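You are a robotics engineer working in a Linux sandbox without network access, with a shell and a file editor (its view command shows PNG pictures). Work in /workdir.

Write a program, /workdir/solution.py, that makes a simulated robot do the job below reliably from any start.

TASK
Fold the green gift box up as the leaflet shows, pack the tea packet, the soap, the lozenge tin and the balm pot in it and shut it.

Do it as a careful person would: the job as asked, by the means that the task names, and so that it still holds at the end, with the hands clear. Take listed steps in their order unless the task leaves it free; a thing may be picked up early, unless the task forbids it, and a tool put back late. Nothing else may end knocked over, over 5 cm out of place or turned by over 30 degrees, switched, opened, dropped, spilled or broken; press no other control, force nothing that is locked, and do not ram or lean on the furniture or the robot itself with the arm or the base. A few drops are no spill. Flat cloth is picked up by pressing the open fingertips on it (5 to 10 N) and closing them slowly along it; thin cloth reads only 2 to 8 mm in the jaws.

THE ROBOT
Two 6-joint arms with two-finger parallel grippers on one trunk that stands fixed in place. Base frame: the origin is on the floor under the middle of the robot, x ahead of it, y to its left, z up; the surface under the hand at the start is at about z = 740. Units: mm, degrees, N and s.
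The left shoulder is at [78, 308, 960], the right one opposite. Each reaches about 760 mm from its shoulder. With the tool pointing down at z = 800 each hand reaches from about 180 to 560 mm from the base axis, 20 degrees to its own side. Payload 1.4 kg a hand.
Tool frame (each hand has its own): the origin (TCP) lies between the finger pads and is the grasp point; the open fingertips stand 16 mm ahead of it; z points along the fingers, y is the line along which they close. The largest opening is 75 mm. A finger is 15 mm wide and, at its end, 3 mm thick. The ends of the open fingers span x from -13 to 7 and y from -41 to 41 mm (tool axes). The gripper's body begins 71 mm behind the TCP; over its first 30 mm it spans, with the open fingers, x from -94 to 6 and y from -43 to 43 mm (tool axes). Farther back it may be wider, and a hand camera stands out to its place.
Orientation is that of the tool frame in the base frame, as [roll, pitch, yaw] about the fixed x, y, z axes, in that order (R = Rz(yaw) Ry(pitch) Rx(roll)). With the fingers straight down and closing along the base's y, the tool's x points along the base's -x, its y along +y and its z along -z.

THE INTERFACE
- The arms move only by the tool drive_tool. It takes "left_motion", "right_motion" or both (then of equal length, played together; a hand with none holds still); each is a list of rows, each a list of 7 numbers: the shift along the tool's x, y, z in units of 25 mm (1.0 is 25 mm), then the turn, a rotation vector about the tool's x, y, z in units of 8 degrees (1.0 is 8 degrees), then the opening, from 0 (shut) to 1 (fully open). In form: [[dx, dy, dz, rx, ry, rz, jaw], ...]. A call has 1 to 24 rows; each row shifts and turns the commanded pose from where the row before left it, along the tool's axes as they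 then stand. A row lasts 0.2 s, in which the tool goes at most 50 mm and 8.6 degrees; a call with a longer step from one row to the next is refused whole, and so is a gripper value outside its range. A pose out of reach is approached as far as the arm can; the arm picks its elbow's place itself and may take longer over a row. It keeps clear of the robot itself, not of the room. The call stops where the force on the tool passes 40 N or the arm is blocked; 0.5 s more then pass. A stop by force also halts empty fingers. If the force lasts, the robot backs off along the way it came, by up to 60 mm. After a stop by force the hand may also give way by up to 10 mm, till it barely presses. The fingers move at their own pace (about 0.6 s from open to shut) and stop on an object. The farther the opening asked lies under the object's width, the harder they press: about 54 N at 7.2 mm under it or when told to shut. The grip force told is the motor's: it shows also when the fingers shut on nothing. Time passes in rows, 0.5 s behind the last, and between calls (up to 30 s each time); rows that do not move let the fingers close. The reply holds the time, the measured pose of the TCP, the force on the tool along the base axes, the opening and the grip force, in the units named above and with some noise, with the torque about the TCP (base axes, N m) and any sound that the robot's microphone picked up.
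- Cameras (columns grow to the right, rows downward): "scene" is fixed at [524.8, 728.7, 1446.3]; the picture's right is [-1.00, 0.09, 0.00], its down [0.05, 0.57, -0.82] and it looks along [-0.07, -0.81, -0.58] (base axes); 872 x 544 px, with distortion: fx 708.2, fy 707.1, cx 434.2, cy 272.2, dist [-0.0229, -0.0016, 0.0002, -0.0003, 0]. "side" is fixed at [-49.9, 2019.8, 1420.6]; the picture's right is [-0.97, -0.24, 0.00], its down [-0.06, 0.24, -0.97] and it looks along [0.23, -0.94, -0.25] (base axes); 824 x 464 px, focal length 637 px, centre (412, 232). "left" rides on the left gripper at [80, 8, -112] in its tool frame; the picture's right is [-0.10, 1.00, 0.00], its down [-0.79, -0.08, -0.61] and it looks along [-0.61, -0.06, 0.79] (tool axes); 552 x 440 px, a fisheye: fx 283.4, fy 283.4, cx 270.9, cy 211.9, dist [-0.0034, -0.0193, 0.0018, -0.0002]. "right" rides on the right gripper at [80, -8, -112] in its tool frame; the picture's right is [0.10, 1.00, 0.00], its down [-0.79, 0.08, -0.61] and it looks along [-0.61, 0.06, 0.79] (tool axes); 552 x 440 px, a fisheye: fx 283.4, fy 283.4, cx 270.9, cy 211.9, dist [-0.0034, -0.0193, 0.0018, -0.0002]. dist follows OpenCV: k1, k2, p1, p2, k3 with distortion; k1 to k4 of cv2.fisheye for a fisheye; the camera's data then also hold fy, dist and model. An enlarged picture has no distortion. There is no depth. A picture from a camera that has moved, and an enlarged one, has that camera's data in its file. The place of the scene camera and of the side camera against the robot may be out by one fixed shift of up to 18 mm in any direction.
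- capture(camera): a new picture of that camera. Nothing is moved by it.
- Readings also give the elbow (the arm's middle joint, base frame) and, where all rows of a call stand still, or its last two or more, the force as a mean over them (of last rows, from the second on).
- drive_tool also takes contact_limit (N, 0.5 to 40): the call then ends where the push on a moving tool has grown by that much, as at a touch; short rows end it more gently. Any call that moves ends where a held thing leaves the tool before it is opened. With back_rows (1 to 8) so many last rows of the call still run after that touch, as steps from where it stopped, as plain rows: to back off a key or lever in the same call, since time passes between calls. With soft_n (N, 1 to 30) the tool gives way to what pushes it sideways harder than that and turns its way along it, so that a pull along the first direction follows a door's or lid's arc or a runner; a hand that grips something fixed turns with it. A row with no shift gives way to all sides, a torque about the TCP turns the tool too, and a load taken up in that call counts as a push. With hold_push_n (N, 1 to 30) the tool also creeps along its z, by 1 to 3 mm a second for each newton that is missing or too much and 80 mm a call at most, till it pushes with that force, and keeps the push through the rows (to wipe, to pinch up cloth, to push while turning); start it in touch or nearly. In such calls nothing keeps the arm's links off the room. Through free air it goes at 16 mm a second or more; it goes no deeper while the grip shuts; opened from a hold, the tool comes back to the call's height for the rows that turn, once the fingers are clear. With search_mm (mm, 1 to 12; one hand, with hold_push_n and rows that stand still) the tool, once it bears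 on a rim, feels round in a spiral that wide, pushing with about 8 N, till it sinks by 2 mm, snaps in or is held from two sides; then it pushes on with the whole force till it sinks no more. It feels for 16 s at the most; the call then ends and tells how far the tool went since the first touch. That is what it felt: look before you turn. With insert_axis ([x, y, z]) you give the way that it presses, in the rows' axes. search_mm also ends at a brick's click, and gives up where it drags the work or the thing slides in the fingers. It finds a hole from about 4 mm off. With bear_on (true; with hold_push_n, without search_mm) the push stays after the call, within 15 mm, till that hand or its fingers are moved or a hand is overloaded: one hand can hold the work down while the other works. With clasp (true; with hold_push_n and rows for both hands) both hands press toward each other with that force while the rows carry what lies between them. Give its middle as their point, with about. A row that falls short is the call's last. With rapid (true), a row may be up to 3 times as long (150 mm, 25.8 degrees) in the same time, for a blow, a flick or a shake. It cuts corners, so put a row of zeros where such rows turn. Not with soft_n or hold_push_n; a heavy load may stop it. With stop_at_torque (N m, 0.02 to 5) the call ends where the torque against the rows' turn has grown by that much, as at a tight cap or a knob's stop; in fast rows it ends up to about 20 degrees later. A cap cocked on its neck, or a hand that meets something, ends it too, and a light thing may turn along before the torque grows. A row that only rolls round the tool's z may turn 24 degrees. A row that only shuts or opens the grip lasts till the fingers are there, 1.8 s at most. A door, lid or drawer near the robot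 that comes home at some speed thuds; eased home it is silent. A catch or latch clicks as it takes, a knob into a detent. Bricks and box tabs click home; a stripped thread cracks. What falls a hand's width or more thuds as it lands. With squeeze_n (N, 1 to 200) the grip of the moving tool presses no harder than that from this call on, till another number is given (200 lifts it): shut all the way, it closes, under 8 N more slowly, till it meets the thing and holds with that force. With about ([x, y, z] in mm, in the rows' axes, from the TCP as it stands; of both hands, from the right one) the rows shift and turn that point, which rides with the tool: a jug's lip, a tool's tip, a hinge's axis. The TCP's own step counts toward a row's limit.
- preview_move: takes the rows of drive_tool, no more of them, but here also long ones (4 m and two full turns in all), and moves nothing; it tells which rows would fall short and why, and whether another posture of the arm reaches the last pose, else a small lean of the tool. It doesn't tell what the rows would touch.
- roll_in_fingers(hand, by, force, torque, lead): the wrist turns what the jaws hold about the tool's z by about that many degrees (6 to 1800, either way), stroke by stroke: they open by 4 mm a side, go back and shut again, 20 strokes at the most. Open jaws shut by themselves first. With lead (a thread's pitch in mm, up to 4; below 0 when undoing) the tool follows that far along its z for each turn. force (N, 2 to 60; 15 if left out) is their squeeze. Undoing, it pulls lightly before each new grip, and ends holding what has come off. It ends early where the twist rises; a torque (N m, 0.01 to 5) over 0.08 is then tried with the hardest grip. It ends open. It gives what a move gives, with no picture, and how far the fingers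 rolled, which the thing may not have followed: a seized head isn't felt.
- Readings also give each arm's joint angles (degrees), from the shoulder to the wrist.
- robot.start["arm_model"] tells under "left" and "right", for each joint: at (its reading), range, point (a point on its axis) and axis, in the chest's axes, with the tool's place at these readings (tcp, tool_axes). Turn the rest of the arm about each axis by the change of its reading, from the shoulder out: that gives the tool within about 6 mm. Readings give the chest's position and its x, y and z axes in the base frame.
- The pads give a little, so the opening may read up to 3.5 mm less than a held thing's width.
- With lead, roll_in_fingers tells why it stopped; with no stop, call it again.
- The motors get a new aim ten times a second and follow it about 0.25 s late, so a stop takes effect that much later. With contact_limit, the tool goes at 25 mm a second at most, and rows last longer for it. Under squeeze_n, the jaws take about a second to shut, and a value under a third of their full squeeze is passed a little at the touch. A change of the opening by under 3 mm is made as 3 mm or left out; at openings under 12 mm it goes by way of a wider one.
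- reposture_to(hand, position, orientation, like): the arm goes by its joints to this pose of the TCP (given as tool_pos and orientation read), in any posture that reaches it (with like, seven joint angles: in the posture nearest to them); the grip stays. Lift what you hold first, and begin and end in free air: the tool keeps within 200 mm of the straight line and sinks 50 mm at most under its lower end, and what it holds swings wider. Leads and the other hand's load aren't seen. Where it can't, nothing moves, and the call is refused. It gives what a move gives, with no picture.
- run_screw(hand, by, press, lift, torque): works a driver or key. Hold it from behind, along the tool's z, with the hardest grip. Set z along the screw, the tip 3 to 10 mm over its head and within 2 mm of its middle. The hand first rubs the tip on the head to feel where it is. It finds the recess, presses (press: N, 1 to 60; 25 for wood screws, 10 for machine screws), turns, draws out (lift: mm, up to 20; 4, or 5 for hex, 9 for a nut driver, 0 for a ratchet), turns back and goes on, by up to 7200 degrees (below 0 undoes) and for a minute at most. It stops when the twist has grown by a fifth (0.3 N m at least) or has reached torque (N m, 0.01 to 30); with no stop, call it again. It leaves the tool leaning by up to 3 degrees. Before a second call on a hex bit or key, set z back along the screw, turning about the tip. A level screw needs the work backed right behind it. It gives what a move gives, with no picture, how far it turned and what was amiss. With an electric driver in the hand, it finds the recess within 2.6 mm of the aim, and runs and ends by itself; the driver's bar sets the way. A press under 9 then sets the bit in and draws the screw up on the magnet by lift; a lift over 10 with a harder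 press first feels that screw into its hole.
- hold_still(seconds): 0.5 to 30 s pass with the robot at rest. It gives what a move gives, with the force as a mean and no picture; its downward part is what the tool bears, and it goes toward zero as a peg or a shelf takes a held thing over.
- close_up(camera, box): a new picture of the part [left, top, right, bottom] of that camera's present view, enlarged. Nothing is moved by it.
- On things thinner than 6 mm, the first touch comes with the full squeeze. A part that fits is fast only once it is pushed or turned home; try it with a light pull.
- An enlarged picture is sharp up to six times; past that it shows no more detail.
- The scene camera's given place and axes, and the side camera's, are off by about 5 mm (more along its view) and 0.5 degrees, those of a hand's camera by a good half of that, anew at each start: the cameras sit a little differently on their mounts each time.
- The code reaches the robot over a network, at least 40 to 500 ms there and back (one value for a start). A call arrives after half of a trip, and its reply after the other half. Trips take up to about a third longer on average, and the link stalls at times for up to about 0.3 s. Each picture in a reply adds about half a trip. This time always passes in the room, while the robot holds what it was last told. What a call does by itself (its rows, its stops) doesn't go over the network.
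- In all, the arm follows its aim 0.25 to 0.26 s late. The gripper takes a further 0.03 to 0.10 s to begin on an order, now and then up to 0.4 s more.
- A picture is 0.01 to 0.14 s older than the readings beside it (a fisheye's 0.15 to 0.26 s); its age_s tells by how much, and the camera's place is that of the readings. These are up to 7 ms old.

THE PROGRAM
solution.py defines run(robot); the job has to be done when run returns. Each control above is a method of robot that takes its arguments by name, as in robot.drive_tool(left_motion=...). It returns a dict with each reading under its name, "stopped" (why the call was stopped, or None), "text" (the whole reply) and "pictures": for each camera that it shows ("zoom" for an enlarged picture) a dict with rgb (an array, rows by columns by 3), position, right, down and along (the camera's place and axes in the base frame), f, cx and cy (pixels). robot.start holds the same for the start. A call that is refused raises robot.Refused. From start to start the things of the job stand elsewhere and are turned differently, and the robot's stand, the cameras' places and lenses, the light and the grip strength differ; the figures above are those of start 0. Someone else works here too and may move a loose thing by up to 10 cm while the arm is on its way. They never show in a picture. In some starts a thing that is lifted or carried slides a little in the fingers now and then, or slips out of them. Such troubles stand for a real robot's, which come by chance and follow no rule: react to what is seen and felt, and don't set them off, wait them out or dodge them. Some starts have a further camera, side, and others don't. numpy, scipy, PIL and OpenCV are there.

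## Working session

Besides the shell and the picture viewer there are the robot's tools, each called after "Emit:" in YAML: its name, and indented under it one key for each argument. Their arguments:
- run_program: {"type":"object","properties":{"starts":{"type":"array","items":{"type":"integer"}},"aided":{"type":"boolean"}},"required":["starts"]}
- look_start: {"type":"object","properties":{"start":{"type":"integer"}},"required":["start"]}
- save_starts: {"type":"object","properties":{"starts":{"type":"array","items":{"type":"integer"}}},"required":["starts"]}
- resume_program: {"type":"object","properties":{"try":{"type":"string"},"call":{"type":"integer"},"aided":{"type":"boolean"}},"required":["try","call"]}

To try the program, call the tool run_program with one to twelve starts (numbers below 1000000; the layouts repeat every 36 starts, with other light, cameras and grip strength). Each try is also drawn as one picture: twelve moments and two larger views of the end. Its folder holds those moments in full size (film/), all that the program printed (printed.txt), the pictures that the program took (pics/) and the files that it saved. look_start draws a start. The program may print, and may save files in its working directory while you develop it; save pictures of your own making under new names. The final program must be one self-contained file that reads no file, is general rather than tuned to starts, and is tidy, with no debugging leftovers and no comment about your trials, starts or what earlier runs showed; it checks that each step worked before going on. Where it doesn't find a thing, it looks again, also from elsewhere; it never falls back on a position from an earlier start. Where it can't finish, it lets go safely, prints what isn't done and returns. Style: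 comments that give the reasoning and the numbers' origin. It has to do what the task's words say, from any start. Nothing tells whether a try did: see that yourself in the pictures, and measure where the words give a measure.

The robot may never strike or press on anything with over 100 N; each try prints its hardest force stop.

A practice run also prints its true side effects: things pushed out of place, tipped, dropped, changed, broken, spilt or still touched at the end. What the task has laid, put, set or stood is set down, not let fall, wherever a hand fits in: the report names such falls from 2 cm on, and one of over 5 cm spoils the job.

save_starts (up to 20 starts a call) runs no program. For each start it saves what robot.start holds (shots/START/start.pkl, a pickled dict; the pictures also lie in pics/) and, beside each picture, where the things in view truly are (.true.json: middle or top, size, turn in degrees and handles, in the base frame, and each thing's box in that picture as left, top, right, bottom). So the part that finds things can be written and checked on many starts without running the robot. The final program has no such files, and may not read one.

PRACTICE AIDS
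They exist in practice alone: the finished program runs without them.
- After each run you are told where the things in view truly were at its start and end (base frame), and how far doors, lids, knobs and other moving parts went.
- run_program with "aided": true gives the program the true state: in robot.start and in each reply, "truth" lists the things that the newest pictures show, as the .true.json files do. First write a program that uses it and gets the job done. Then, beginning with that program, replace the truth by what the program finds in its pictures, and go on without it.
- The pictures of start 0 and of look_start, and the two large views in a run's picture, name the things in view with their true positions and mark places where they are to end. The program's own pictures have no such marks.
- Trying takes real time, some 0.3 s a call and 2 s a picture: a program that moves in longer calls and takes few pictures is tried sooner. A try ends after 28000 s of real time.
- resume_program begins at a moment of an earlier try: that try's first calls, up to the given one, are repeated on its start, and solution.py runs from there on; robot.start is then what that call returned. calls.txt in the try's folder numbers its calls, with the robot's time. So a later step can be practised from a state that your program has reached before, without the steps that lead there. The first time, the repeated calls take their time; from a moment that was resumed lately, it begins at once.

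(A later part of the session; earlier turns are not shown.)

```bash
cd /workdir && cat src/b_box.py src/c_see.py
```

```text
# --------------------------------------------------------------------------
# The blank
# --------------------------------------------------------------------------
# Its own axes: origin amid the base, y toward the lid, z up. The outlines were
# measured in close-ups of the flat blank. A fold's angle is 0 when flat and 90
# in the finished box.

Panel = namedtuple("Panel", "parent hinge out outline")


def make_panels():
    """Each panel's parent, the middle of its fold, the way it points, its outline."""
    def both(half):
        return half + [(-x, y) for x, y in half[::-1]]

    panels = {
        "base": (None, (0, 0), (1, 0), both([(86.3, -75.6), (86.3, 75.6)])),
        "front": ("base", (0, -75.6), (0, -1), both([(87.2, -124), (87.2, -75.6)])),
        "top": ("front", (0, -124), (0, -1), both([(84.3, -130), (84.3, -124)])),
        "inner": ("top", (0, -130), (0, -1), both(
            [(28.7, -176.7), (31, -179.4), (63, -179.4), (65.3, -176.7), (80.5, -176.7),
             (84.3, -130)])),
        "back": ("base", (0, 75.6), (0, 1), both([(87.2, 75.6), (87.2, 124.3)])),
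        "lid": ("back", (0, 124.3), (0, 1), both([(82.4, 124.3), (82.4, 267.3)])),
        "tuck": ("lid", (0, 267.3), (0, 1), both([(77.4, 267.3), (66.5, 308.6)])),
    }
    for side, s in (("right ", 1), ("left ", -1)):
        for name, parent, (x, y), out, outline in (
            ("side", "base", (86.3, 0), (s, 0),
             [(86.3, -72.7), (134.6, -72.7), (134.6, 72.7), (86.3, 72.7)]),
            ("front ear", side + "side", (110, -72.7), (0, -1),
             [(88.4, -132.8), (123, -132.8), (132.5, -113.7), (132.5, -72.7), (88.4, -72.7)]),
            ("back ear", side + "side", (110, 72.7), (0, 1),
             [(88.4, 72.7), (132.5, 72.7), (132.5, 108.5), (123, 127.8), (88.4, 127.8)]),
            ("wing", "lid", (82.4, 210), (s, 0),
             [(82.4, 130), (88, 132), (95, 137), (104, 146), (115, 160), (124.4, 175),
              (124.4, 245.3), (82.4, 260.6)]),
        ):
            panels[side + name] = (parent, (s * x, y), out, [(s * u, v) for u, v in outline][::s])
    return {name: Panel(parent, np.r_[hinge, 0.0], np.r_[out, 0.0], np.array(outline, float))
            for name, (parent, hinge, out, outline) in panels.items()}


PANELS = make_panels()
NAMES = list(PANELS)
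FOLDS = NAMES[1:]
# The two slots in the base, clockwise since they are holes.
SLOTS = [np.array([(a, -72.2), (a, -67.8), (b, -67.8), (b, -72.2)])
         for a, b in ((30, 63), (-63, -30))]


def lineage(name):
    """The folds between the base and a panel."""
    return [] if name == "base" else lineage(PANELS[name].parent) + [name]


MOVED_BY = np.array([[fold in lineage(name) for fold in FOLDS] for name in NAMES])


def within(outline, points):
    """Which points lie inside a polygon."""
    a, b = outline, np.roll(outline, -1, 0)
    x, y = points[:, 0, None], points[:, 1, None]
    across = (a[:, 1] > y) != (b[:, 1] > y)
    reach = a[:, 0] + (b[:, 0] - a[:, 0]) * (y - a[:, 1]) / (b[:, 1] - a[:, 1] + 1e-12)
    return (across & (x < reach)).sum(1) % 2 == 1


def edge_points(spacing=4.0):
    """Points round the flat panels: their outward normals, panels, and whether the card ends there."""
    points, normals, owners = [], [], []
    for owner, outline in [*enumerate(p.outline for p in PANELS.values()), *((0, s) for s in SLOTS)]:
        for a, b in zip(outline, np.roll(outline, -1, 0)):
            count = int((np.linalg.norm(b - a) - 2) / spacing)
            along = unit(b - a)
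            for k in range(count):
                points.append([*((a + b) / 2 + along * spacing * (k - (count - 1) / 2)), 0])
                normals.append([along[1], -along[0], 0])
                owners.append(owner)
    points, normals, owners = map(np.array, (points, normals, owners))
    beside = points + 0.3 * normals
    joined = (np.any([within(panel.outline, beside) for panel in PANELS.values()], 0)
              & ~np.any([within(slot, beside) for slot in SLOTS], 0))
    return points, normals, owners, ~joined


EDGE_POINTS, EDGE_NORMALS, EDGE_OWNERS, EDGE_IS_CUT = edge_points()


def panel_poses(pose, angles):
    """For each panel, the pose that takes its flat outline to where it is."""
    poses = {"base": pose}
    for name, angle in zip(FOLDS, angles):
        panel = PANELS[name]
        poses[name] = poses[panel.parent] @ turn(np.cross(panel.out, UP) * angle, panel.hinge)
    return np.array(list(poses.values()))


def showing_edges(poses, eye, focal, chosen):
    """Of the chosen edge points, those at which green ends as seen from `eye`.

    That is where no panel hides the point, and either no panel lies behind it
    or the card's brown core shows at least a pixel wide. Gives the points, the
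    directions along their edges, and their indices.
    """
    index = np.flatnonzero(chosen)
    own = poses[EDGE_OWNERS[index]]
    points = np.einsum("nij,nj->ni", own[:, :3, :3], EDGE_POINTS[index]) + own[:, :3, 3]
    normals = np.einsum("nij,nj->ni", own[:, :3, :3], EDGE_NORMALS[index])
    sight = unit(eye - points)
    slant = (own[:, :3, 2] * sight).sum(1)
    faces = own[:, :3, 2] * np.sign(slant)[:, None]
    points = points + HALF * faces
    per_mm = focal / np.linalg.norm(eye - points, axis=1)
    core = EDGE_IS_CUT[index] & (2 * HALF * (normals * sight).sum(1) * per_mm > 1)
    along = np.cross(faces, normals)
    beside = points + unit(np.cross(along, sight)) * (2 / per_mm)[:, None]
    hidden = np.abs(slant) < 0.1   # a face seen edge-on shows no green
    backed = np.zeros(len(index), bool)
    for k, (pose, panel) in enumerate(zip(poses, PANELS.values())):
        start, ends = (eye - pose[:3, 3]) @ pose[:3, :3], (beside - pose[:3, 3]) @ pose[:3, :3]
        part = start[2] / (start[2] - ends[:, 2] + 1e-9)
        hit = within(panel.outline, start + (ends - start) * part[:, None])
        hit &= (part > 0) & (EDGE_OWNERS[index] != k)
        hidden |= hit & (part < 1.01)
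        backed |= hit
    shows = ~hidden & (core | ~backed)
    return points[shows], along[shows], index[shows]


# --------------------------------------------------------------------------
# Pictures
# --------------------------------------------------------------------------

# One open finger's outline in its hand's picture, as lines in tool axes with the
# number of points to take on each; averaged from pictures of both hands.
FINGER_LINES = [((6.7, 57.3, -45.7), (6.1, 44.2, -12.9), 10),
                ((6.1, 44.2, -12.9), (5.5, 40.2, 12.8), 8),
                ((4.9, 39.6, 15.7), (4.3, 38.0, 15.9), 3),
                ((2.5, 37.5, 15.9), (-7.4, 37.0, 13.7), 3),
                ((-7.4, 37.0, 13.7), (-41.1, 38.1, -28.2), 12)]


def corners(xs, ys, zs):
    return [(x, y, z) for x in xs for y in ys for z in zs]


def hand_parts(width):
    """Corners (tool axes) of the two fingers, the gripper's body and the wrist."""
    fingers = [corners((-9, 6), (s * width / 2, s * (width / 2 + 3)), [16])
               + corners((-62, 7), (s * width / 2, s * (width / 2 + 23)), (-54, -70)) for s in (1, -1)]
    return [np.array(part, float) for part in (
        *fingers, corners((-100, 7), (-62, 62), (-70, -90)),
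        corners((-85, 0), (-42, 42), (-90, -260)))]


class Picture:
    """A picture and its lens. `pose` is the camera's as given, until it is corrected."""

    DIRECTIONS = 12   # edge directions told apart

    def __init__(self, data, arm=None):
        self.data, self.arm = data, arm
        self.rgb = np.asarray(data["rgb"], np.float32)
        self.given = frame(data["right"], data["down"], data["along"], data["position"])
        self.pose = self.given
        self.clear = np.ones(self.rgb.shape[:2], np.uint8)   # 0 where the robot is in the way
        self.green = cv2.GaussianBlur(self.rgb[..., 1] - self.rgb[..., 0], (0, 0), 0.6)
        # The card has a fifth to a third more green than red; wood has less.
        self.card = ((self.green > 0.14 * self.rgb[..., 1] + 2)
                     & (self.rgb[..., 1] > 0.95 * self.rgb[..., 2]))

    def pixels(self, points, pose=None):
        """Columns and rows at which points of the base frame show."""
        pose = self.pose if pose is None else pose
        x, y, z = np.moveaxis((points - pose[:3, 3]) @ pose[:3, :3], -1, 0)
        data = self.data
        k = data.get("dist")
        if data.get("model") == "fisheye":
            off = np.hypot(x, y) + 1e-9
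            angle = np.minimum(np.arctan2(off, z), 1.7)
            scale = angle * np.polyval([*k[3::-1], 1], angle ** 2) / off
        else:
            scale = 1 / np.maximum(z, 1.0)
            if k is not None:
                scale *= np.polyval([k[1], k[0], 1], np.minimum((x * x + y * y) * scale ** 2, 2))
        return np.stack([data["f"] * x * scale + data["cx"] - 0.5,
                         data.get("fy", data["f"]) * y * scale + data["cy"] - 0.5], -1)

    def per_mm(self, points):
        return self.data["f"] / np.linalg.norm(points - self.pose[:3, 3], axis=-1)

    def edge_pixels(self, points, along, pose=None):
        """Where edge points show, and the edges' normals in the picture."""
        at = self.pixels(points, pose)
        run = unit(self.pixels(points + 0.1 * along, pose) - at)
        return at, np.stack([-run[..., 1], run[..., 0]], -1)

    @staticmethod
    def sample(image, at):
        """The image at a grid of pixels, 0 outside it."""
        at = at.astype(np.float32)
        return cv2.remap(image, at[..., 0], at[..., 1], cv2.INTER_LINEAR)

    def cells(self, at):
        """Rows and columns for looking pixels up; what is outside goes to the border."""
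        size = self.clear.shape
        return tuple(np.clip(np.round(at[..., 1 - k]), 0, size[k] - 1).astype(int) for k in (0, 1))

    def mask_robot(self, arms):
        """Mark the border and what the hands and forearms hide."""
        self.clear[:] = 1
        for arm in arms:
            pose = arm.pose
            _, points, _ = arm.chain(arm.joints + arm.offsets)
            cube = np.array(corners(*[(-35, 35)] * 3))
            links = [np.vstack([points[k] + cube, points[k + 1] + cube]) for k in (1, 2)]
            for part in [apply(pose, part) for part in hand_parts(arm.width)] + links:
                # Midpoints too, since a fisheye bends straight edges.
                part = ((part[:, None] + part) / 2).reshape(-1, 3)
                part = part[unit(part - self.pose[:3, 3]) @ self.pose[:3, 2] > 0.1]
                if len(part) > 2:
                    cv2.fillConvexPoly(self.clear, cv2.convexHull(self.pixels(part).astype(np.int32)), 0)
        if self.data.get("model") == "fisheye":
            rows, columns = np.indices(self.clear.shape)
            # The corners beyond this radius are black.
            self.clear[np.hypot(columns - self.data["cx"], rows - self.data["cy"]) > self.data["f"]] = 0
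        self.clear = cv2.erode(self.clear, np.ones((9, 9)), borderValue=0)

    def map_edges(self):
        """For each direction, every pixel's distance to where green ends that way."""
        near = np.ones((5, 5), np.uint8)
        level = np.maximum(cv2.dilate(self.green, near), 6) / (cv2.dilate(np.uint8(self.card), near) + 1e-6)
        fall = [-cv2.Sobel(self.green, cv2.CV_32F, *order) / 8 / level for order in ((1, 0), (0, 1))]
        # An edge loses at least a sixth of the green from one pixel to the next.
        edges = cv2.Canny(*(np.int16(1000 * np.clip(f, -5, 5)) for f in fall), 130, 190, L2gradient=True) > 0
        facing = heading(*fall)
        step = 360 / self.DIRECTIONS
        self.distances = np.array([
            cv2.distanceTransform(np.uint8(~(edges & (np.abs(wrap(facing - k * step)) < step))), cv2.DIST_L2, 3)
            for k in range(self.DIRECTIONS)])

    def edge_distance(self, at, normals):
        """Distance to the nearest like edge, and whether the place can be seen."""
        direction = np.round(heading(normals[..., 0], normals[..., 1]) * self.DIRECTIONS / 360)
        cells = self.cells(at)
        return self.distances[(direction.astype(int) % self.DIRECTIONS, *cells)], self.clear[cells] > 0

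    def steepest_fall(self, image, at, normals, reach):
        """Along each normal: where the image falls most, and its values before and after."""
        steps = np.arange(-reach - 1.5, reach + 1.6, 0.25)
        profile = self.sample(image, at[:, None] + normals[:, None] * steps[:, None])
        fall = cv2.blur(profile[:, 3:-9] - profile[:, 9:-3], (3, 1))
        best, rows = fall.argmax(1), np.arange(len(at))
        return steps[6:-6][best], profile[rows, best], profile[rows, best + 12]


def find_mount(picture, mount):
    """A hand camera's true place on its hand, from the outline of the open fingers.

    None where they do not stand out dark against what lies behind them.
    """
    points, along = [], []
    for a, b, count in FINGER_LINES:
        points += [np.add(a, np.subtract(b, a) * (k + 0.5) / count) for k in range(count)]
        along += [unit(np.subtract(b, a))] * count
    points = np.vstack([points, np.multiply(points, (1, -1, 1))])
    along = np.vstack([along, np.multiply(along, (-1, 1, -1))])
    darkness, error = -picture.rgb.max(2), np.zeros(6)
    for reach in (22, 12, 6, 3, 2):
        at, normals = picture.edge_pixels(points, along, mount @ nudge(error))
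        offset, inside, outside = picture.steepest_fall(darkness, at, normals, reach)
        found, sharp = at + normals * offset[:, None], outside < 1.2 * inside - 3

        def misses(values):
            miss = ((picture.pixels(points, mount @ nudge(values)) - found) * normals).sum(1)
            return np.r_[miss * sharp, values[:3] / 8, values[3:] / 0.6]

        fit = least_squares(misses, error, loss="cauchy", f_scale=max(0.5, reach / 5))
        error = fit.x
    return mount @ nudge(error) if np.mean(sharp & (np.abs(fit.fun[:-6]) < 1)) > 0.8 else None


# --------------------------------------------------------------------------
# Following the blank, and the arms' errors along with it
# --------------------------------------------------------------------------

class Tracker:
    """A Kalman filter that is fed the blank's edges as the cameras show them.

    The hands lie up to 15 mm and 5 degrees off their readings. The blank is a
    known shape on a known plane, so every picture of it also tells about those
    errors, and they are part of the state.
    """

    PLACE = slice(0, 3)     # the base's x, y and heading
    ANGLES = slice(3, 17)   # the folds
    SCENE = slice(17, 23)   # the scene camera's shift and turn
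    # For each arm: six joint offsets, six values of passing play, its footing.
    ARMS = {"left": 23, "right": 41}
    PLAY = np.array([0.2, 0.2, 0.25, 0.4, 0.4, 0.4])   # scatter between pictures, degrees

    def __init__(self, rig):
        self.rig = rig
        self.state = np.zeros(59)
        arm = np.r_[[1.0, 1.5, 2, 2, 2.5, 2], self.PLAY, [2.0] * 3, [0.4] * 3]
        self.spread = np.diag(np.r_[[20.0, 20, 4], [0.3] * 14, [12.0] * 3, [0.5] * 3, arm, arm] ** 2)
        pictures = rig.robot.start["pictures"]
        self.given_mounts = {arm.name: inv(arm.reading) @ Picture(pictures[arm.name]).given
                             for arm in rig.arms}
        self.mounts = {}
        self.latest = []                 # the pictures last learnt from
        self.loose = set()               # folds that have been worked on
        self.locked = set()              # folds that can no longer move
        self.watched = EDGE_IS_CUT.copy()   # the edge points in use

    @property
    def pose(self):
        return lying(*self.state[self.PLACE])

    def poses(self):
        return panel_poses(self.pose, self.state[self.ANGLES])

    def angle(self, fold):
        return self.state[3 + FOLDS.index(fold)]

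    def fold_frame(self, fold):
        """Origin amid the fold, y along it, x the way its flap points when flat."""
        panel = PANELS[fold]
        return (self.poses()[NAMES.index(panel.parent)]
                @ frame(panel.out, np.cross(UP, panel.out), UP, panel.hinge))

    def forget(self, first, values, doubts):
        part = slice(first, first + len(values))
        self.state[part] = values
        self.spread[part, :] = self.spread[:, part] = 0
        self.spread[part, part] = np.diag(np.square(doubts))

    def expect(self, fold, angle=None, doubt=3.0):
        """Say what a fold's angle should be after a move (None: as it was)."""
        if fold not in self.locked:
            self.loose.add(fold)
            self.forget(3 + FOLDS.index(fold), [self.angle(fold) if angle is None else angle], [doubt])

    def watch_creases(self, *panels):
        """Once these panels stand, their creases may show as outlines too."""
        self.watched |= np.isin(NAMES, panels)[EDGE_OWNERS]

    def expect_place(self, pose=None, doubt=8.0):
        """Say where the base should be after a move (None: where it was)."""
        pose = self.pose if pose is None else pose
        self.forget(0, [*pose[:2, 3], heading(*pose[:2, 0])], [doubt, doubt, doubt / 3])

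    def place_cameras(self, *pictures):
        """Pass the state on to the arms and the pictures.

        Each picture also learns which part of the state moves its camera, and how.
        """
        for arm in self.rig.arms:
            errors = self.state[self.ARMS[arm.name]:]
            arm.offsets, arm.footing = errors[:6] + errors[6:12], nudge(errors[12:18], WORK)
        for picture in pictures:
            arm = picture.arm
            if arm is None:
                picture.pose = nudge(self.state[self.SCENE], picture.given[:3, 3]) @ picture.given
                picture.part, picture.twists = self.SCENE, nudge_twists(picture.pose[:3, 3])
                continue
            given = self.given_mounts[arm.name]
            joints = arm.solve(picture.given @ inv(given))
            tool, points, axes = arm.chain(joints + arm.offsets)
            picture.pose = arm.footing @ tool @ self.mounts.get(arm.name, given)
            picture.part = slice(self.ARMS[arm.name], self.ARMS[arm.name] + 18)
            picture.twists = np.vstack([twists(points, axes)] * 2 + [nudge_twists(WORK)])

    def prepare(self, data, arm=None):
        picture = Picture(data, arm)
        if arm and arm.name not in self.mounts and arm.width > WIDE - 0.6:
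            mount = find_mount(picture, self.given_mounts[arm.name])
            if mount is not None:
                self.mounts[arm.name] = mount
        self.place_cameras(picture)
        picture.mask_robot(self.rig.arms)
        return picture

    def capture(self, arm=None):
        """A new picture from an arm's camera, or else from the scene camera."""
        name = arm.name if arm else "scene"
        return self.prepare(self.rig.robot.capture(camera=name)["pictures"][name], arm)

    def close_up(self, points):
        """The part of the scene camera's view that holds the points, enlarged."""
        whole = Picture(self.rig.robot.start["pictures"]["scene"])
        self.place_cameras(whole)
        at, size = whole.pixels(points), np.array(whole.clear.shape[::-1])
        low = np.clip(at.min(0) - 20, 0, size - 60)
        box = [int(v) for v in (*low, *np.clip(at.max(0) + 20, low + 50, size - 1))]
        return self.prepare(self.rig.robot.close_up(camera="scene", box=box)["pictures"]["zoom"])

    def outline(self):
        """All corners of all panels."""
        return np.vstack([apply(pose, np.c_[panel.outline, np.zeros(len(panel.outline))])
                          for pose, panel in zip(self.poses(), PANELS.values())])

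    def look(self, *arms, scene=False):
        """Take pictures and learn from them. False where they do not fit the blank."""
        pictures = [self.capture(arm) for arm in arms]
        return self.learn(pictures + [self.close_up(self.outline())] if scene else pictures)

    def edges(self, picture, chosen=True):
        return showing_edges(self.poses(), picture.pose[:3, 3], picture.data["f"], self.watched & chosen)

    def find_flat_blank(self, picture):
        """Match the flat outline to the green in a plan view. Gives the share that fits."""
        cell = 5.0
        x, y = np.meshgrid(np.arange(-250, 1150, cell), np.arange(-950, 950, cell))
        at = picture.pixels(np.stack([x, y, np.full_like(x, TABLE)], -1))
        # Green speaks for the blank, bare table against it, hidden places say nothing.
        plan = picture.sample(np.float32(np.where(picture.card, 1, -1) * picture.clear), at)
        best = (-np.inf,)
        for yaw in range(0, 360, 3):
            stencil = np.zeros((131, 131), np.float32)
            for panel in PANELS.values():
                outline = panel.outline @ turn(UP * yaw)[:2, :2].T / cell + 65
                cv2.fillPoly(stencil, [np.int32(np.round(outline))], 1)
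            _, score, _, (column, row) = cv2.minMaxLoc(cv2.matchTemplate(plan, stencil, cv2.TM_CCORR))
            best = max(best, (score / stencil.sum(), x[0, column + 65], y[row + 65, 0], yaw))
        self.forget(0, best[1:], [15, 15, 3])
        return best[0]

    def search_place(self, pictures, chosen, reach):
        """Slide and turn the model over the table to where most chosen edges agree."""
        steps = np.linspace(-1, 1, 13)
        slides = np.array(corners(steps, steps, [0.0]))
        while reach > 2:
            turns = [turn(UP * step * reach / 3, self.pose[:3, 3]) for step in steps]
            # Where the edges leave a choice, the smaller change wins.
            scores = -2 * (np.square(slides).sum(1) + np.square(steps)[:, None])
            for picture in pictures:
                points, along, _ = self.edges(picture, chosen)
                normals = picture.edge_pixels(points, along)[1]
                slack = 1.5 + reach / 5 * picture.per_mm(points)
                for row, turned in zip(scores, turns):
                    distance, clear = picture.edge_distance(
                        picture.pixels(apply(turned, points) + reach * slides[:, None]), normals)
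                    row += (np.maximum(0, 1 - distance / slack) * clear).sum(1)
            spin, slide = np.unravel_index(scores.argmax(), scores.shape)
            self.state[self.PLACE] += reach * np.r_[slides[slide, :2], steps[spin] / 3]
            reach /= 4

    def search_angle(self, pictures, k, chosen, doubt):
        """Swing fold k to where most of the chosen edges agree."""
        expected, step = self.state[3 + k], max(1.0, doubt / 8)
        best = (-np.inf, expected)
        for angle in np.arange(max(-20, expected - 3 * doubt), min(170, expected + 3 * doubt), step):
            self.state[3 + k] = angle
            score = -((angle - expected) / doubt) ** 2
            for picture in pictures:
                points, along, _ = self.edges(picture, chosen)
                distance, clear = picture.edge_distance(*picture.edge_pixels(points, along))
                slack = 1.5 + (1 + step / 2) * picture.per_mm(points)
                score += (np.maximum(-0.2, 1 - distance / slack) * clear).sum()
            best = max(best, (score, angle))
        self.state[3 + k] = best[1]

    def measure(self, picture, reach):
        """Pixels from the model's edges to the picture's (nan: none), their slopes and panels."""
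        points, along, index = self.edges(picture)
        at, normals = picture.edge_pixels(points, along)
        seen = picture.clear[picture.cells(at)] > 0
        points, index, at, normals = points[seen], index[seen], at[seen], normals[seen]
        slope = np.zeros((len(points), len(self.state)))
        if not seen.any():
            return np.zeros(0), slope, index
        offset, inside, outside = picture.steepest_fall(picture.green, at, normals, reach)
        offset[(inside < 5) | (outside > 0.5 * inside)] = np.nan
        pull = np.stack([((picture.pixels(points + 0.1 * e) - at) * normals).sum(1) * 10
                         for e in np.eye(3)], 1)
        wrench = np.hstack([pull, np.cross(points, pull)])
        folds = np.array([self.fold_frame(fold) for fold in FOLDS])
        slope[:, self.PLACE] = wrench @ nudge_twists(self.pose[:3, 3])[[0, 1, 5]].T
        slope[:, self.ANGLES] = (wrench @ twists(folds[:, :3, 3], -folds[:, :3, 1]).T
                                 * MOVED_BY[EDGE_OWNERS[index]])
        slope[:, picture.part] = -wrench @ picture.twists.T
        return offset, slope, EDGE_OWNERS[index]

    def fit(self, pictures):
        """Move the state to the pictures. Gives its new spread, and for each panel
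        how many of its edge points should show and how many do."""
        self.place_cameras(*pictures)
        before, weight = self.state.copy(), np.linalg.inv(self.spread)

        # Coarse: the place from the panels that are known, then the others in turn.
        doubts = np.sqrt(self.spread.diagonal()[self.ANGLES])
        unsure = doubts > 4
        drift, camera = np.eye(len(self.state), 2), pictures[0].twists
        drift[pictures[0].part] = -(camera[:, :3] + np.cross(camera[:, 3:], self.pose[:3, 3]))[:, :2]
        reach = 3 * np.sqrt((drift.T @ self.spread @ drift).diagonal().max())
        self.search_place(pictures, ~(MOVED_BY & unsure).any(1)[EDGE_OWNERS], max(reach, 6))
        for k in np.flatnonzero(unsure):
            unsure[k] = False
            panels = MOVED_BY[:, k] & ~(MOVED_BY & unsure).any(1)
            self.search_angle(pictures, k, panels[EDGE_OWNERS], doubts[k])

        # Fine: Gauss-Newton steps on the distances to the edges, in pixels.
        for reach in (8, 6, 4, 3, 2, 2, 2):
            offset, slope, owners = map(np.concatenate, zip(*(self.measure(p, reach) for p in pictures)))
            trust = np.nan_to_num(1 / (1 + (offset / (reach / 3)) ** 2))
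            total = weight + slope.T @ (slope * trust[:, None])
            self.state += np.linalg.solve(
                total, slope.T @ np.nan_to_num(trust * offset) + weight @ (before - self.state))
            self.place_cameras(*pictures)
        return (np.linalg.inv(total), np.bincount(owners, minlength=len(NAMES)),
                np.bincount(owners, np.abs(offset) < 1.2, len(NAMES)))

    def learn(self, pictures):
        """Learn from pictures. False, with nothing changed, where they do not fit the blank."""
        for picture in pictures:
            picture.map_edges()
            if picture.arm:
                self.forget(self.ARMS[picture.arm.name] + 6, np.zeros(6), self.PLAY)
        self.latest = pictures
        state, spread = self.state.copy(), self.spread.copy()
        best, doubted = None, set()
        while True:
            after, shown, found = self.fit(pictures)
            # One edge of a flap may line up with another by chance, so a fold
            # that is far from where it should be has to explain more.
            surprise = np.abs(self.state - state)[self.ANGLES].max() / 4
            if best is None or found.sum() > best[3].sum() + max(3, surprise):
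                best = self.state, after, shown, found
            # A panel whose edges are missing is not where it was thought to be.
            missing = {fold for fold, n, k in zip(FOLDS, shown[1:], found[1:])
                       if n >= 8 and k < 0.45 * n} & self.loose - self.locked
            self.state = state.copy()
            if missing <= doubted or found.sum() < 0.3 * shown.sum():
                break
            doubted |= missing
            for fold in doubted:
                self.expect(fold, doubt=35)
        fits = best[3].sum() >= max(25, 0.55 * best[2].sum())
        self.state, self.spread = best[:2] if fits else (state, spread)
        self.agreement = int(best[3].sum()), int(best[2].sum())
        self.place_cameras(*pictures)
        return fits
```

```bash
cd /workdir && cat src/d_goods.py src/e_bench.py
```

```text
# --------------------------------------------------------------------------
# The goods and the table
# --------------------------------------------------------------------------

BOARD = TABLE + 8   # top of the board on which the goods lie
# Size; tints in plain and in bright light; place in the box. A tint is red less
# green and green less blue, as parts of their sum. The places leave 16 mm for a
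# finger before and behind each thing, and keep the lid's flaps free.
Good = namedtuple("Good", "name size tints place squeeze")
GOODS = [Good("tea packet", (66, 46, 20), [(0.07, 0.31), (0.11, 0.25), (0.02, 0.19)], (38, 30), 8),
         Good("soap", (60, 42, 20), [(0.08, -0.17), (0.09, -0.09)], (-38, -26), 15),
         Good("lozenge tin", (58, 38, 18), [(0.58, -0.02), (0.33, -0.01)], (38, -28), 15),
         Good("balm pot", (46, 46, 19), [(-0.19, -0.24), (-0.11, -0.14)], (-38, 32), 15)]
# Board, table top, card and the grey robot.
OTHER_TINTS = [(0.17, 0.13), (0.24, 0.11), (0.08, 0.11), (0.1, 0.16), (-0.2, 0.12), (-0.15, 0.03), (0, 0)]


def likeness(picture, good):
    """How much each pixel is of this thing's colour: 0 to 1, and a half where bleached."""
    rgb = cv2.GaussianBlur(picture.rgb, (0, 0), 0.7)
    tint = -np.diff(rgb) / (rgb.sum(2, keepdims=True) + 15)

    def distance(tints):
        return np.min([np.hypot(tint[..., 0] - u, tint[..., 1] - v) for u, v in tints], 0)

    others = OTHER_TINTS + [tint for other in GOODS if other is not good for tint in other.tints]
    like = np.clip(0.5 + (distance(others) - distance(good.tints)) / 0.1, 0, 1)
    return np.float32(np.maximum(like, 0.5 * (rgb[..., 1] > 240)))


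def good_outline(good):
    """Points round the foot of a thing, and their outward normals."""
    length, width, _ = good.size
    if length == width:
        normals = np.array([(cos(angle), sin(angle), 0) for angle in range(0, 360, 15)])
        return normals * width / 2, normals
    normals = np.repeat([(1, 0, 0), (0, 1, 0), (-1, 0, 0), (0, -1, 0)], 6, 0)
    along = np.cross(UP, normals) * np.tile(np.linspace(-0.8, 0.8, 6), 4)[:, None]
    return (normals + along) * good.size / 2, normals


def fit_good(pictures, likes, good, near):
    """The pose of a thing's foot within 18 mm of a guess, and how much of its outline shows."""
    flat_points, flat_normals = good_outline(good)
    steps = np.linspace(-1, 1, 13)
    slides = np.array(corners(steps, steps, [0.0]))
    for reach, swing in ((18, 90), (6, 18), (2, 4)):
        scores = np.zeros((len(steps), len(slides)))
        seen = np.full_like(scores, 8)   # a few points in view prove little
        for row, step in enumerate(steps):
            pose = near @ turn(UP * step * swing)
            points, normals = apply(pose, flat_points), flat_normals @ pose[:3, :3].T
            for picture, like in zip(pictures, likes):
                # The outline is the foot on the near side and the top on the far one.
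                far = ((picture.pose[:3, 3] - points) * normals).sum(1) < 0
                rim = points + np.outer(far, pose[:3, 2]) * good.size[2] + reach * (slides @ near[:3, :3].T)[:, None]
                for offset in np.array([1, 2, 4]) * max(1, reach / 12):
                    inner, outer = (picture.pixels(rim + s * offset * normals) for s in (-1, 1))
                    clear = picture.clear[picture.cells(outer)]
                    scores[row] += ((picture.sample(like, inner) - picture.sample(like, outer)) * clear).sum(1)
                    seen[row] += clear.sum(1)
        best = np.unravel_index(scores.argmax(), scores.shape)
        near = near @ shift(*reach * slides[best[1]]) @ turn(UP * steps[best[0]] * swing)
    return near, scores[best] / seen[best]


def find_good(pictures, good, centre, reach):
    """The pose of a thing that lies at the height of `centre`, within reach of it, or None."""
    cell = 4.0
    span = np.arange(-reach - 60, reach + 60, cell)
    grid = np.stack(np.meshgrid(span, span, [0.0]), -1)[:, :, 0] + centre
    likes = [likeness(picture, good) for picture in pictures]
    plan, seen = 0, 0.01
    for picture, like in zip(pictures, likes):
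        at = picture.pixels(grid + UP * good.size[2] / 2)
        plan += picture.sample(like * picture.clear, at)
        seen += picture.sample(np.float32(picture.clear), at)
    # A patch of the thing's size stands out; a large cloth of its colour does not.
    patch = cv2.blur(plan / seen, (9, 9)) - 1.3 * cv2.blur(plan / seen, (31, 31))
    patch[np.linalg.norm(grid - centre, axis=2) > reach] = -1
    fits = []
    while len(fits) < 3 and patch.max() > 0.1:
        spot = grid[np.unravel_index(patch.argmax(), patch.shape)]
        patch[np.linalg.norm(grid - spot, axis=2) < 45] = -1
        fits.append(fit_good(pictures, likes, good, shift(*spot)))
    pose, share = max(fits, key=lambda fit: fit[1], default=(None, 0))
    find_good.shares = [round(float(f[1]), 2) for f in fits]
    return pose if share > 0.25 else None


def find_edge(pictures, points):
    """The table's near edge as its normal and its distance from the robot's axis.

    It is the straight border between bright and dark that passes nearer than
    the points; where none shows, the nearest point is taken for it.
    """
    lights = [np.log(cv2.GaussianBlur(picture.rgb[..., 1], (0, 0), 1) + 5) for picture in pictures]
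    best = (8, np.array([1.0, 0, 0]), points[:, 0].min())
    for angle in range(-60, 61):
        normal = np.array([cos(angle), sin(angle), 0])
        distances = (points @ normal).min() - np.arange(-25, 120, 3)   # a corner may overhang
        line = np.outer(np.arange(-600, 600, 10), np.cross(UP, normal)) + UP * TABLE
        scores = 0
        for picture, light in zip(pictures, lights):
            inner, outer = (picture.pixels(line + np.outer(distances + s, normal)[:, None]) for s in (7, -7))
            step = np.clip(picture.sample(light, inner) - picture.sample(light, outer), -0.5, 0.5)
            scores += (step * picture.clear[picture.cells(inner)] * picture.clear[picture.cells(outer)]).sum(1)
        if scores.max() > best[0]:
            best = scores.max(), normal, distances[scores.argmax()]
    return best[1:]


# --------------------------------------------------------------------------
# The workplace: looking, getting about, and keeping the box within reach
# --------------------------------------------------------------------------

X, Y = np.eye(3)[:2]
WALL = 48.4   # the box's height


def pad(side, width):
    """The tip of one finger's pad (tool axes); side is +1 or -1 along the tool's y."""
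    return TIP + [0, side * width / 2, 0]


def hand(point, closing, pointing=-UP, at=TIP):
    """The tool's pose with its point `at` at a point, and its y and z as given."""
    x = unit(np.cross(closing, pointing))
    return frame(x, np.cross(unit(pointing), x), unit(pointing), point) @ shift(*-np.asarray(at))


def down(toward, tilt):
    """The direction that leans from straight down toward a level one."""
    return toward * sin(tilt) - UP * cos(tilt)


def stand(foot, toward, tilt, width, side, press=0.0):
    """One fingertip at `foot`; the other lies `toward` from it, raised by a tilt of the hand."""
    at = pad(-side, width)
    return Way(hand(foot, side * down(toward, tilt + 90), down(toward, tilt), at), width, -press * UP, at)


def bearing(way, press):
    """Way points that land on a way point lightly, and then press."""
    return [way._replace(force=-part * UP) for part in (0, 3, 3, press)]


def leaning(arm, point, roll=0.0, least=0):
    """The most upright open hand that the arm can hold at a point, leaning away from the shoulder."""
    out = arm.outward(point)
    upright = hand(point, turn(UP * (90 + roll))[:3, :3] @ out)
    poses = np.array([turn(np.cross(out, UP) * tilt, point) @ upright for tilt in range(least, 61, 5)])
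    return Way(poses[np.minimum(arm.slack(poses), 30).argmax()], WIDE)


class Bench:
    """The robot at the table. Way points are in the box's axes unless a method says otherwise."""

    def __init__(self, robot):
        self.rig = Rig(robot)
        self.left, self.right = self.rig.arms
        self.box = Tracker(self.rig)
        self.lying = {}   # where each of the goods was last seen outside the box
        self.packed = {}  # and in the box's axes once it is in there

    def at(self, x, y, z=0.0):
        """A point of the box in the base frame."""
        return apply(self.box.pose, (x, y, z))

    def clearance(self):
        """A height at which the fingertips pass over the box and the goods."""
        return max(self.box.outline()[:, 2].max(), TABLE + 30) + 40

    def go(self, arm, way):
        """Travel to a way point in the base frame."""
        self.rig.move(arm, *self.rig.route(arm, way, self.clearance()), speed=45)

    def play(self, arm, *ways, **options):
        self.rig.move(arm, *(placed(self.box.pose, way) for way in ways), **options)

    def hover(self, arm, way):
        """Go above a way point with open fingers, and check the box from there."""
        way, before = placed(self.box.pose, way), self.box.outline()
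        self.go(arm, lifted(way._replace(jaw=WIDE), self.clearance() - way.pose[2, 3]))
        self.look(arm)
        if np.linalg.norm(self.box.outline() - before, axis=1).max() > 20:
            raise Setback("the box is not as it was seen before")

    def land(self, arm, way):
        self.play(arm, way, speed=25)
        self.rig.settle(arm)

    def park(self, arm):
        """Take a hand out of the other's way and out of the scene camera's view of the work."""
        rest = leaning(arm, arm.points[0] * [1, 1, 0] + [230, 60 if arm is self.left else -130, TABLE + 200])
        if gap(arm.way.pose, rest.pose)[0] > 1:
            self.go(arm, rest)

    def view(self, arm, target, roll=0.0, tilt=0, height=110.0):
        """Bring the hand's camera to where it looks at a point of the base frame."""
        over = np.linalg.norm((target - arm.points[0])[:2]) - 560   # an easy reach
        self.go(arm, leaning(arm, target + UP * height - arm.outward(target) * max(over, 0), roll, tilt))

    def look(self, *arms, scene=False):
        """Bring the box's state up to date; search wider, and from above, where it isn't found."""
        if self.box.look(*arms, scene=scene):
            return
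        self.box.expect_place(doubt=40)
        if self.box.look(*arms, scene=True):
            return
        self.withdraw()
        for roll in (0, 70, -70):
            self.view(self.right, self.at(0, 60), roll, height=220)
            if self.box.look(self.right, scene=True):
                raise Setback("the box had to be searched for")
        raise Trouble("the box is lost from sight")

    def withdraw(self):
        """Let go and take both hands away."""
        for arm in self.rig.arms:
            free = Way(arm.pose, min(WIDE, arm.width + 20))
            rise = max(0.0, self.clearance() - free.pose[2, 3])
            with suppress(Setback):
                self.rig.move(arm, free, free, lifted(free, rise), speed=20)
        for arm in self.rig.arms:
            with suppress(Setback):
                self.park(arm)

    def achieve(self, done, action, tries):
        """Repeat an action until it is seen to have worked."""
        for _ in range(tries):
            if done():
                return
            try:
                action()
            except Setback as setback:
                print("Trying again:", setback)
                self.withdraw()
                self.box.expect_place(doubt=15)
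                with suppress(Setback):
                    self.view(self.right, self.at(0, 30), height=170)
                    self.look(self.right, scene=True)
        if not done():
            raise Trouble(f"it did not come right in {tries} tries")

    def overviews(self):
        """Pairs of pictures, a hand's from above and the scene camera's, that cover the table."""
        for arm, y, roll in ((self.left, 100, 0), (self.right, -120, 0), (self.left, 200, -40),
                             (self.right, 20, 40), (self.right, -300, 0)):
            self.park(self.other(arm))
            self.view(arm, np.array([440, y, TABLE]), roll, height=220)
            yield [self.box.capture(arm), self.box.capture()]

    def locate(self, *goods):
        """Find goods that lie anywhere before the robot."""
        for pictures in self.overviews():
            found = {good.name: find_good(pictures, good, np.array([420, 0, BOARD]), 380) for good in goods}
            self.lying.update({name: pose for name, pose in found.items() if pose is not None})
            goods = [good for good in goods if found[good.name] is None]
            if not goods:
                return
        raise Trouble(f"the {goods[0].name} is not to be seen")

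    def survey(self):
        """Find the blank, the goods and the free part of the table."""
        box = self.box
        if not any(box.find_flat_blank(picture) > 0.3 and box.learn([picture])
                   for pictures in chain([[box.capture()]], self.overviews()) for picture in pictures):
            raise Trouble("the blank is not to be seen")
        # Views in several postures of the wrists teach the hands' errors.
        pictures = []
        for arm, views in ((self.right, ((0, 120, 0, 0), (60, 0, 75, 0), (60, 180, -75, 25))),
                           (self.left, ((60, -170, 0, 0), (0, -150, -60, 0)))):
            self.park(self.other(arm))
            for x, y, roll, tilt in views:
                with suppress(Setback):
                    self.view(arm, self.at(x, y), roll, tilt)
                    self.look(arm, scene=not roll)
                    pictures += box.latest
        self.locate(*GOODS)
        self.park(self.left)
        box.place_cameras(*pictures)
        middles = np.array([pose[:3, 3] for pose in self.lying.values()])
        normal, edge = find_edge(pictures, np.vstack([box.outline(), middles]))
        # Free is the strip between the table's edge and the far side of the blank
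        # or the goods, up to the board, which ends 55 mm from a thing's middle.
        self.table = np.array([normal, np.cross(UP, normal)]).T
        blank, goods = box.outline() @ self.table, middles @ self.table
        self.room = (np.array([edge, blank[:, 1].min() - 60]),
                     np.array([max(blank[:, 0].max(), goods[:, 0].max()) + 10, goods[:, 1].min() - 55]))

    def other(self, arm):
        return self.left if arm is self.right else self.right

    def slack(self, places, plan):
        """For each place of the box, the millimetres to spare in reach and room.

        A plan gives for each arm the way points that it has to reach.
        """
        slacks, low = [], []
        for arm, ways in plan.items():
            for way in ways:
                slacks.append(arm.slack(places @ way.pose, arm.strain(placed(self.box.pose, way))))
                tips = apply(way.pose, [pad(side, way.jaw + 10) for side in (1, -1)])
                low += [tip for tip in tips if tip[2] < 10]

        def spots(points):
            return (np.array(points) @ places[:, :3, :3].transpose(0, 2, 1) + places[:, None, :3, 3]) @ self.table

        # Flaps may hang over the table's edge; the base, the lid's middle and fingertips may not.
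        borne = spots([*corners((-70, 70), (-70, 70), [0]), (0, 250, 0), *low])
        whole = spots([*apply(inv(self.box.pose), self.box.outline()), *low])
        return np.min([*slacks, (borne - self.room[0]).min((1, 2)), (self.room[1] - whole).min((1, 2))], 0)

    def arrange(self, *needs):
        """Move the box, if need be, to where one plan of each need can be carried out.

        A need is a dict of plans. Gives the key of the first need's best plan.
        """
        def slack(places):
            return np.min([np.max([self.slack(places, plan) for plan in need.values()], 0) for need in needs], 0)

        here = self.box.pose[None]
        if slack(here) < 6:
            handle = self.box.angle("right side") > 70
            steps = np.array(corners(*[range(-180, 181, 12)] * 2, range(-70, 71, 5) if handle else [0]))
            places = lying(*(steps + self.box.state[Tracker.PLACE]).T)
            room = self.slack(places, {})
            roomy = room >= min(0, room.max() - 15)
            places, spare = places[roomy], slack(places[roomy])
            best = (np.minimum(spare, 25) - 0.03 * np.linalg.norm(steps[roomy] * [1, 1, 2], axis=1)).argmax()
            if spare[best] > slack(here) + 8:   # a smaller gain is lost in the move's own error
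                (self.carry if handle else self.slide)(places[best])
        return max(needs[0], key=lambda key: min(20, self.slack(self.box.pose[None], needs[0][key])))

    def slide(self, goal):
        """Draw the blank over the table under a fingertip, which cannot turn it."""
        arm, box = self.right, self.box
        across = np.cross(UP, arm.outward(self.at(0, 30))) @ box.pose[:3, :3]
        way = stand(np.array([0, 30, HALF]), across, 0, 10, 1)
        self.go(arm, placed(box.pose, lifted(way, 8)))
        # The pad grips the card better than the table does, which takes 0.75 of the press.
        force = 6 * (0.75 * unit((goal - box.pose)[:3, 3]) - UP)
        self.play(arm, *bearing(way, 6))
        self.rig.move(arm, *(placed(pose, way)._replace(force=force) for pose in (box.pose, goal)), speed=12)
        box.expect_place(shift(*(arm.pose - arm.way.pose)[:3, 3]) @ goal, 15)
        self.rig.move(arm, Way(arm.pose), lifted(Way(arm.pose, WIDE), 100))
        self.look(arm, scene=True)

    def carry(self, goal):
        """Move the box by its right side."""
        arm, box = self.right, self.box
        point = (87, 0, 28 if self.packed else 18)   # above the goods
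        free = max((Way(hand(point, side * X, down(Y, tilt)), 40) for tilt in (0, 15, -15) for side in (1, -1)),
                   key=lambda way: min(10, *arm.slack(np.array([box.pose, goal]) @ way.pose)))
        self.park(self.left)
        self.hover(arm, free)
        self.land(arm, free)
        self.play(arm, free._replace(jaw=0), squeeze_n=20)
        self.rig.move(arm, placed(goal, free._replace(jaw=0)), speed=15, spin=4)
        box.expect_place(goal, 12)
        self.play(arm, free, free, lifted(free, 40), lifted(free._replace(jaw=WIDE), 90))
        box.expect("right side")
        self.look(arm, scene=True)
```

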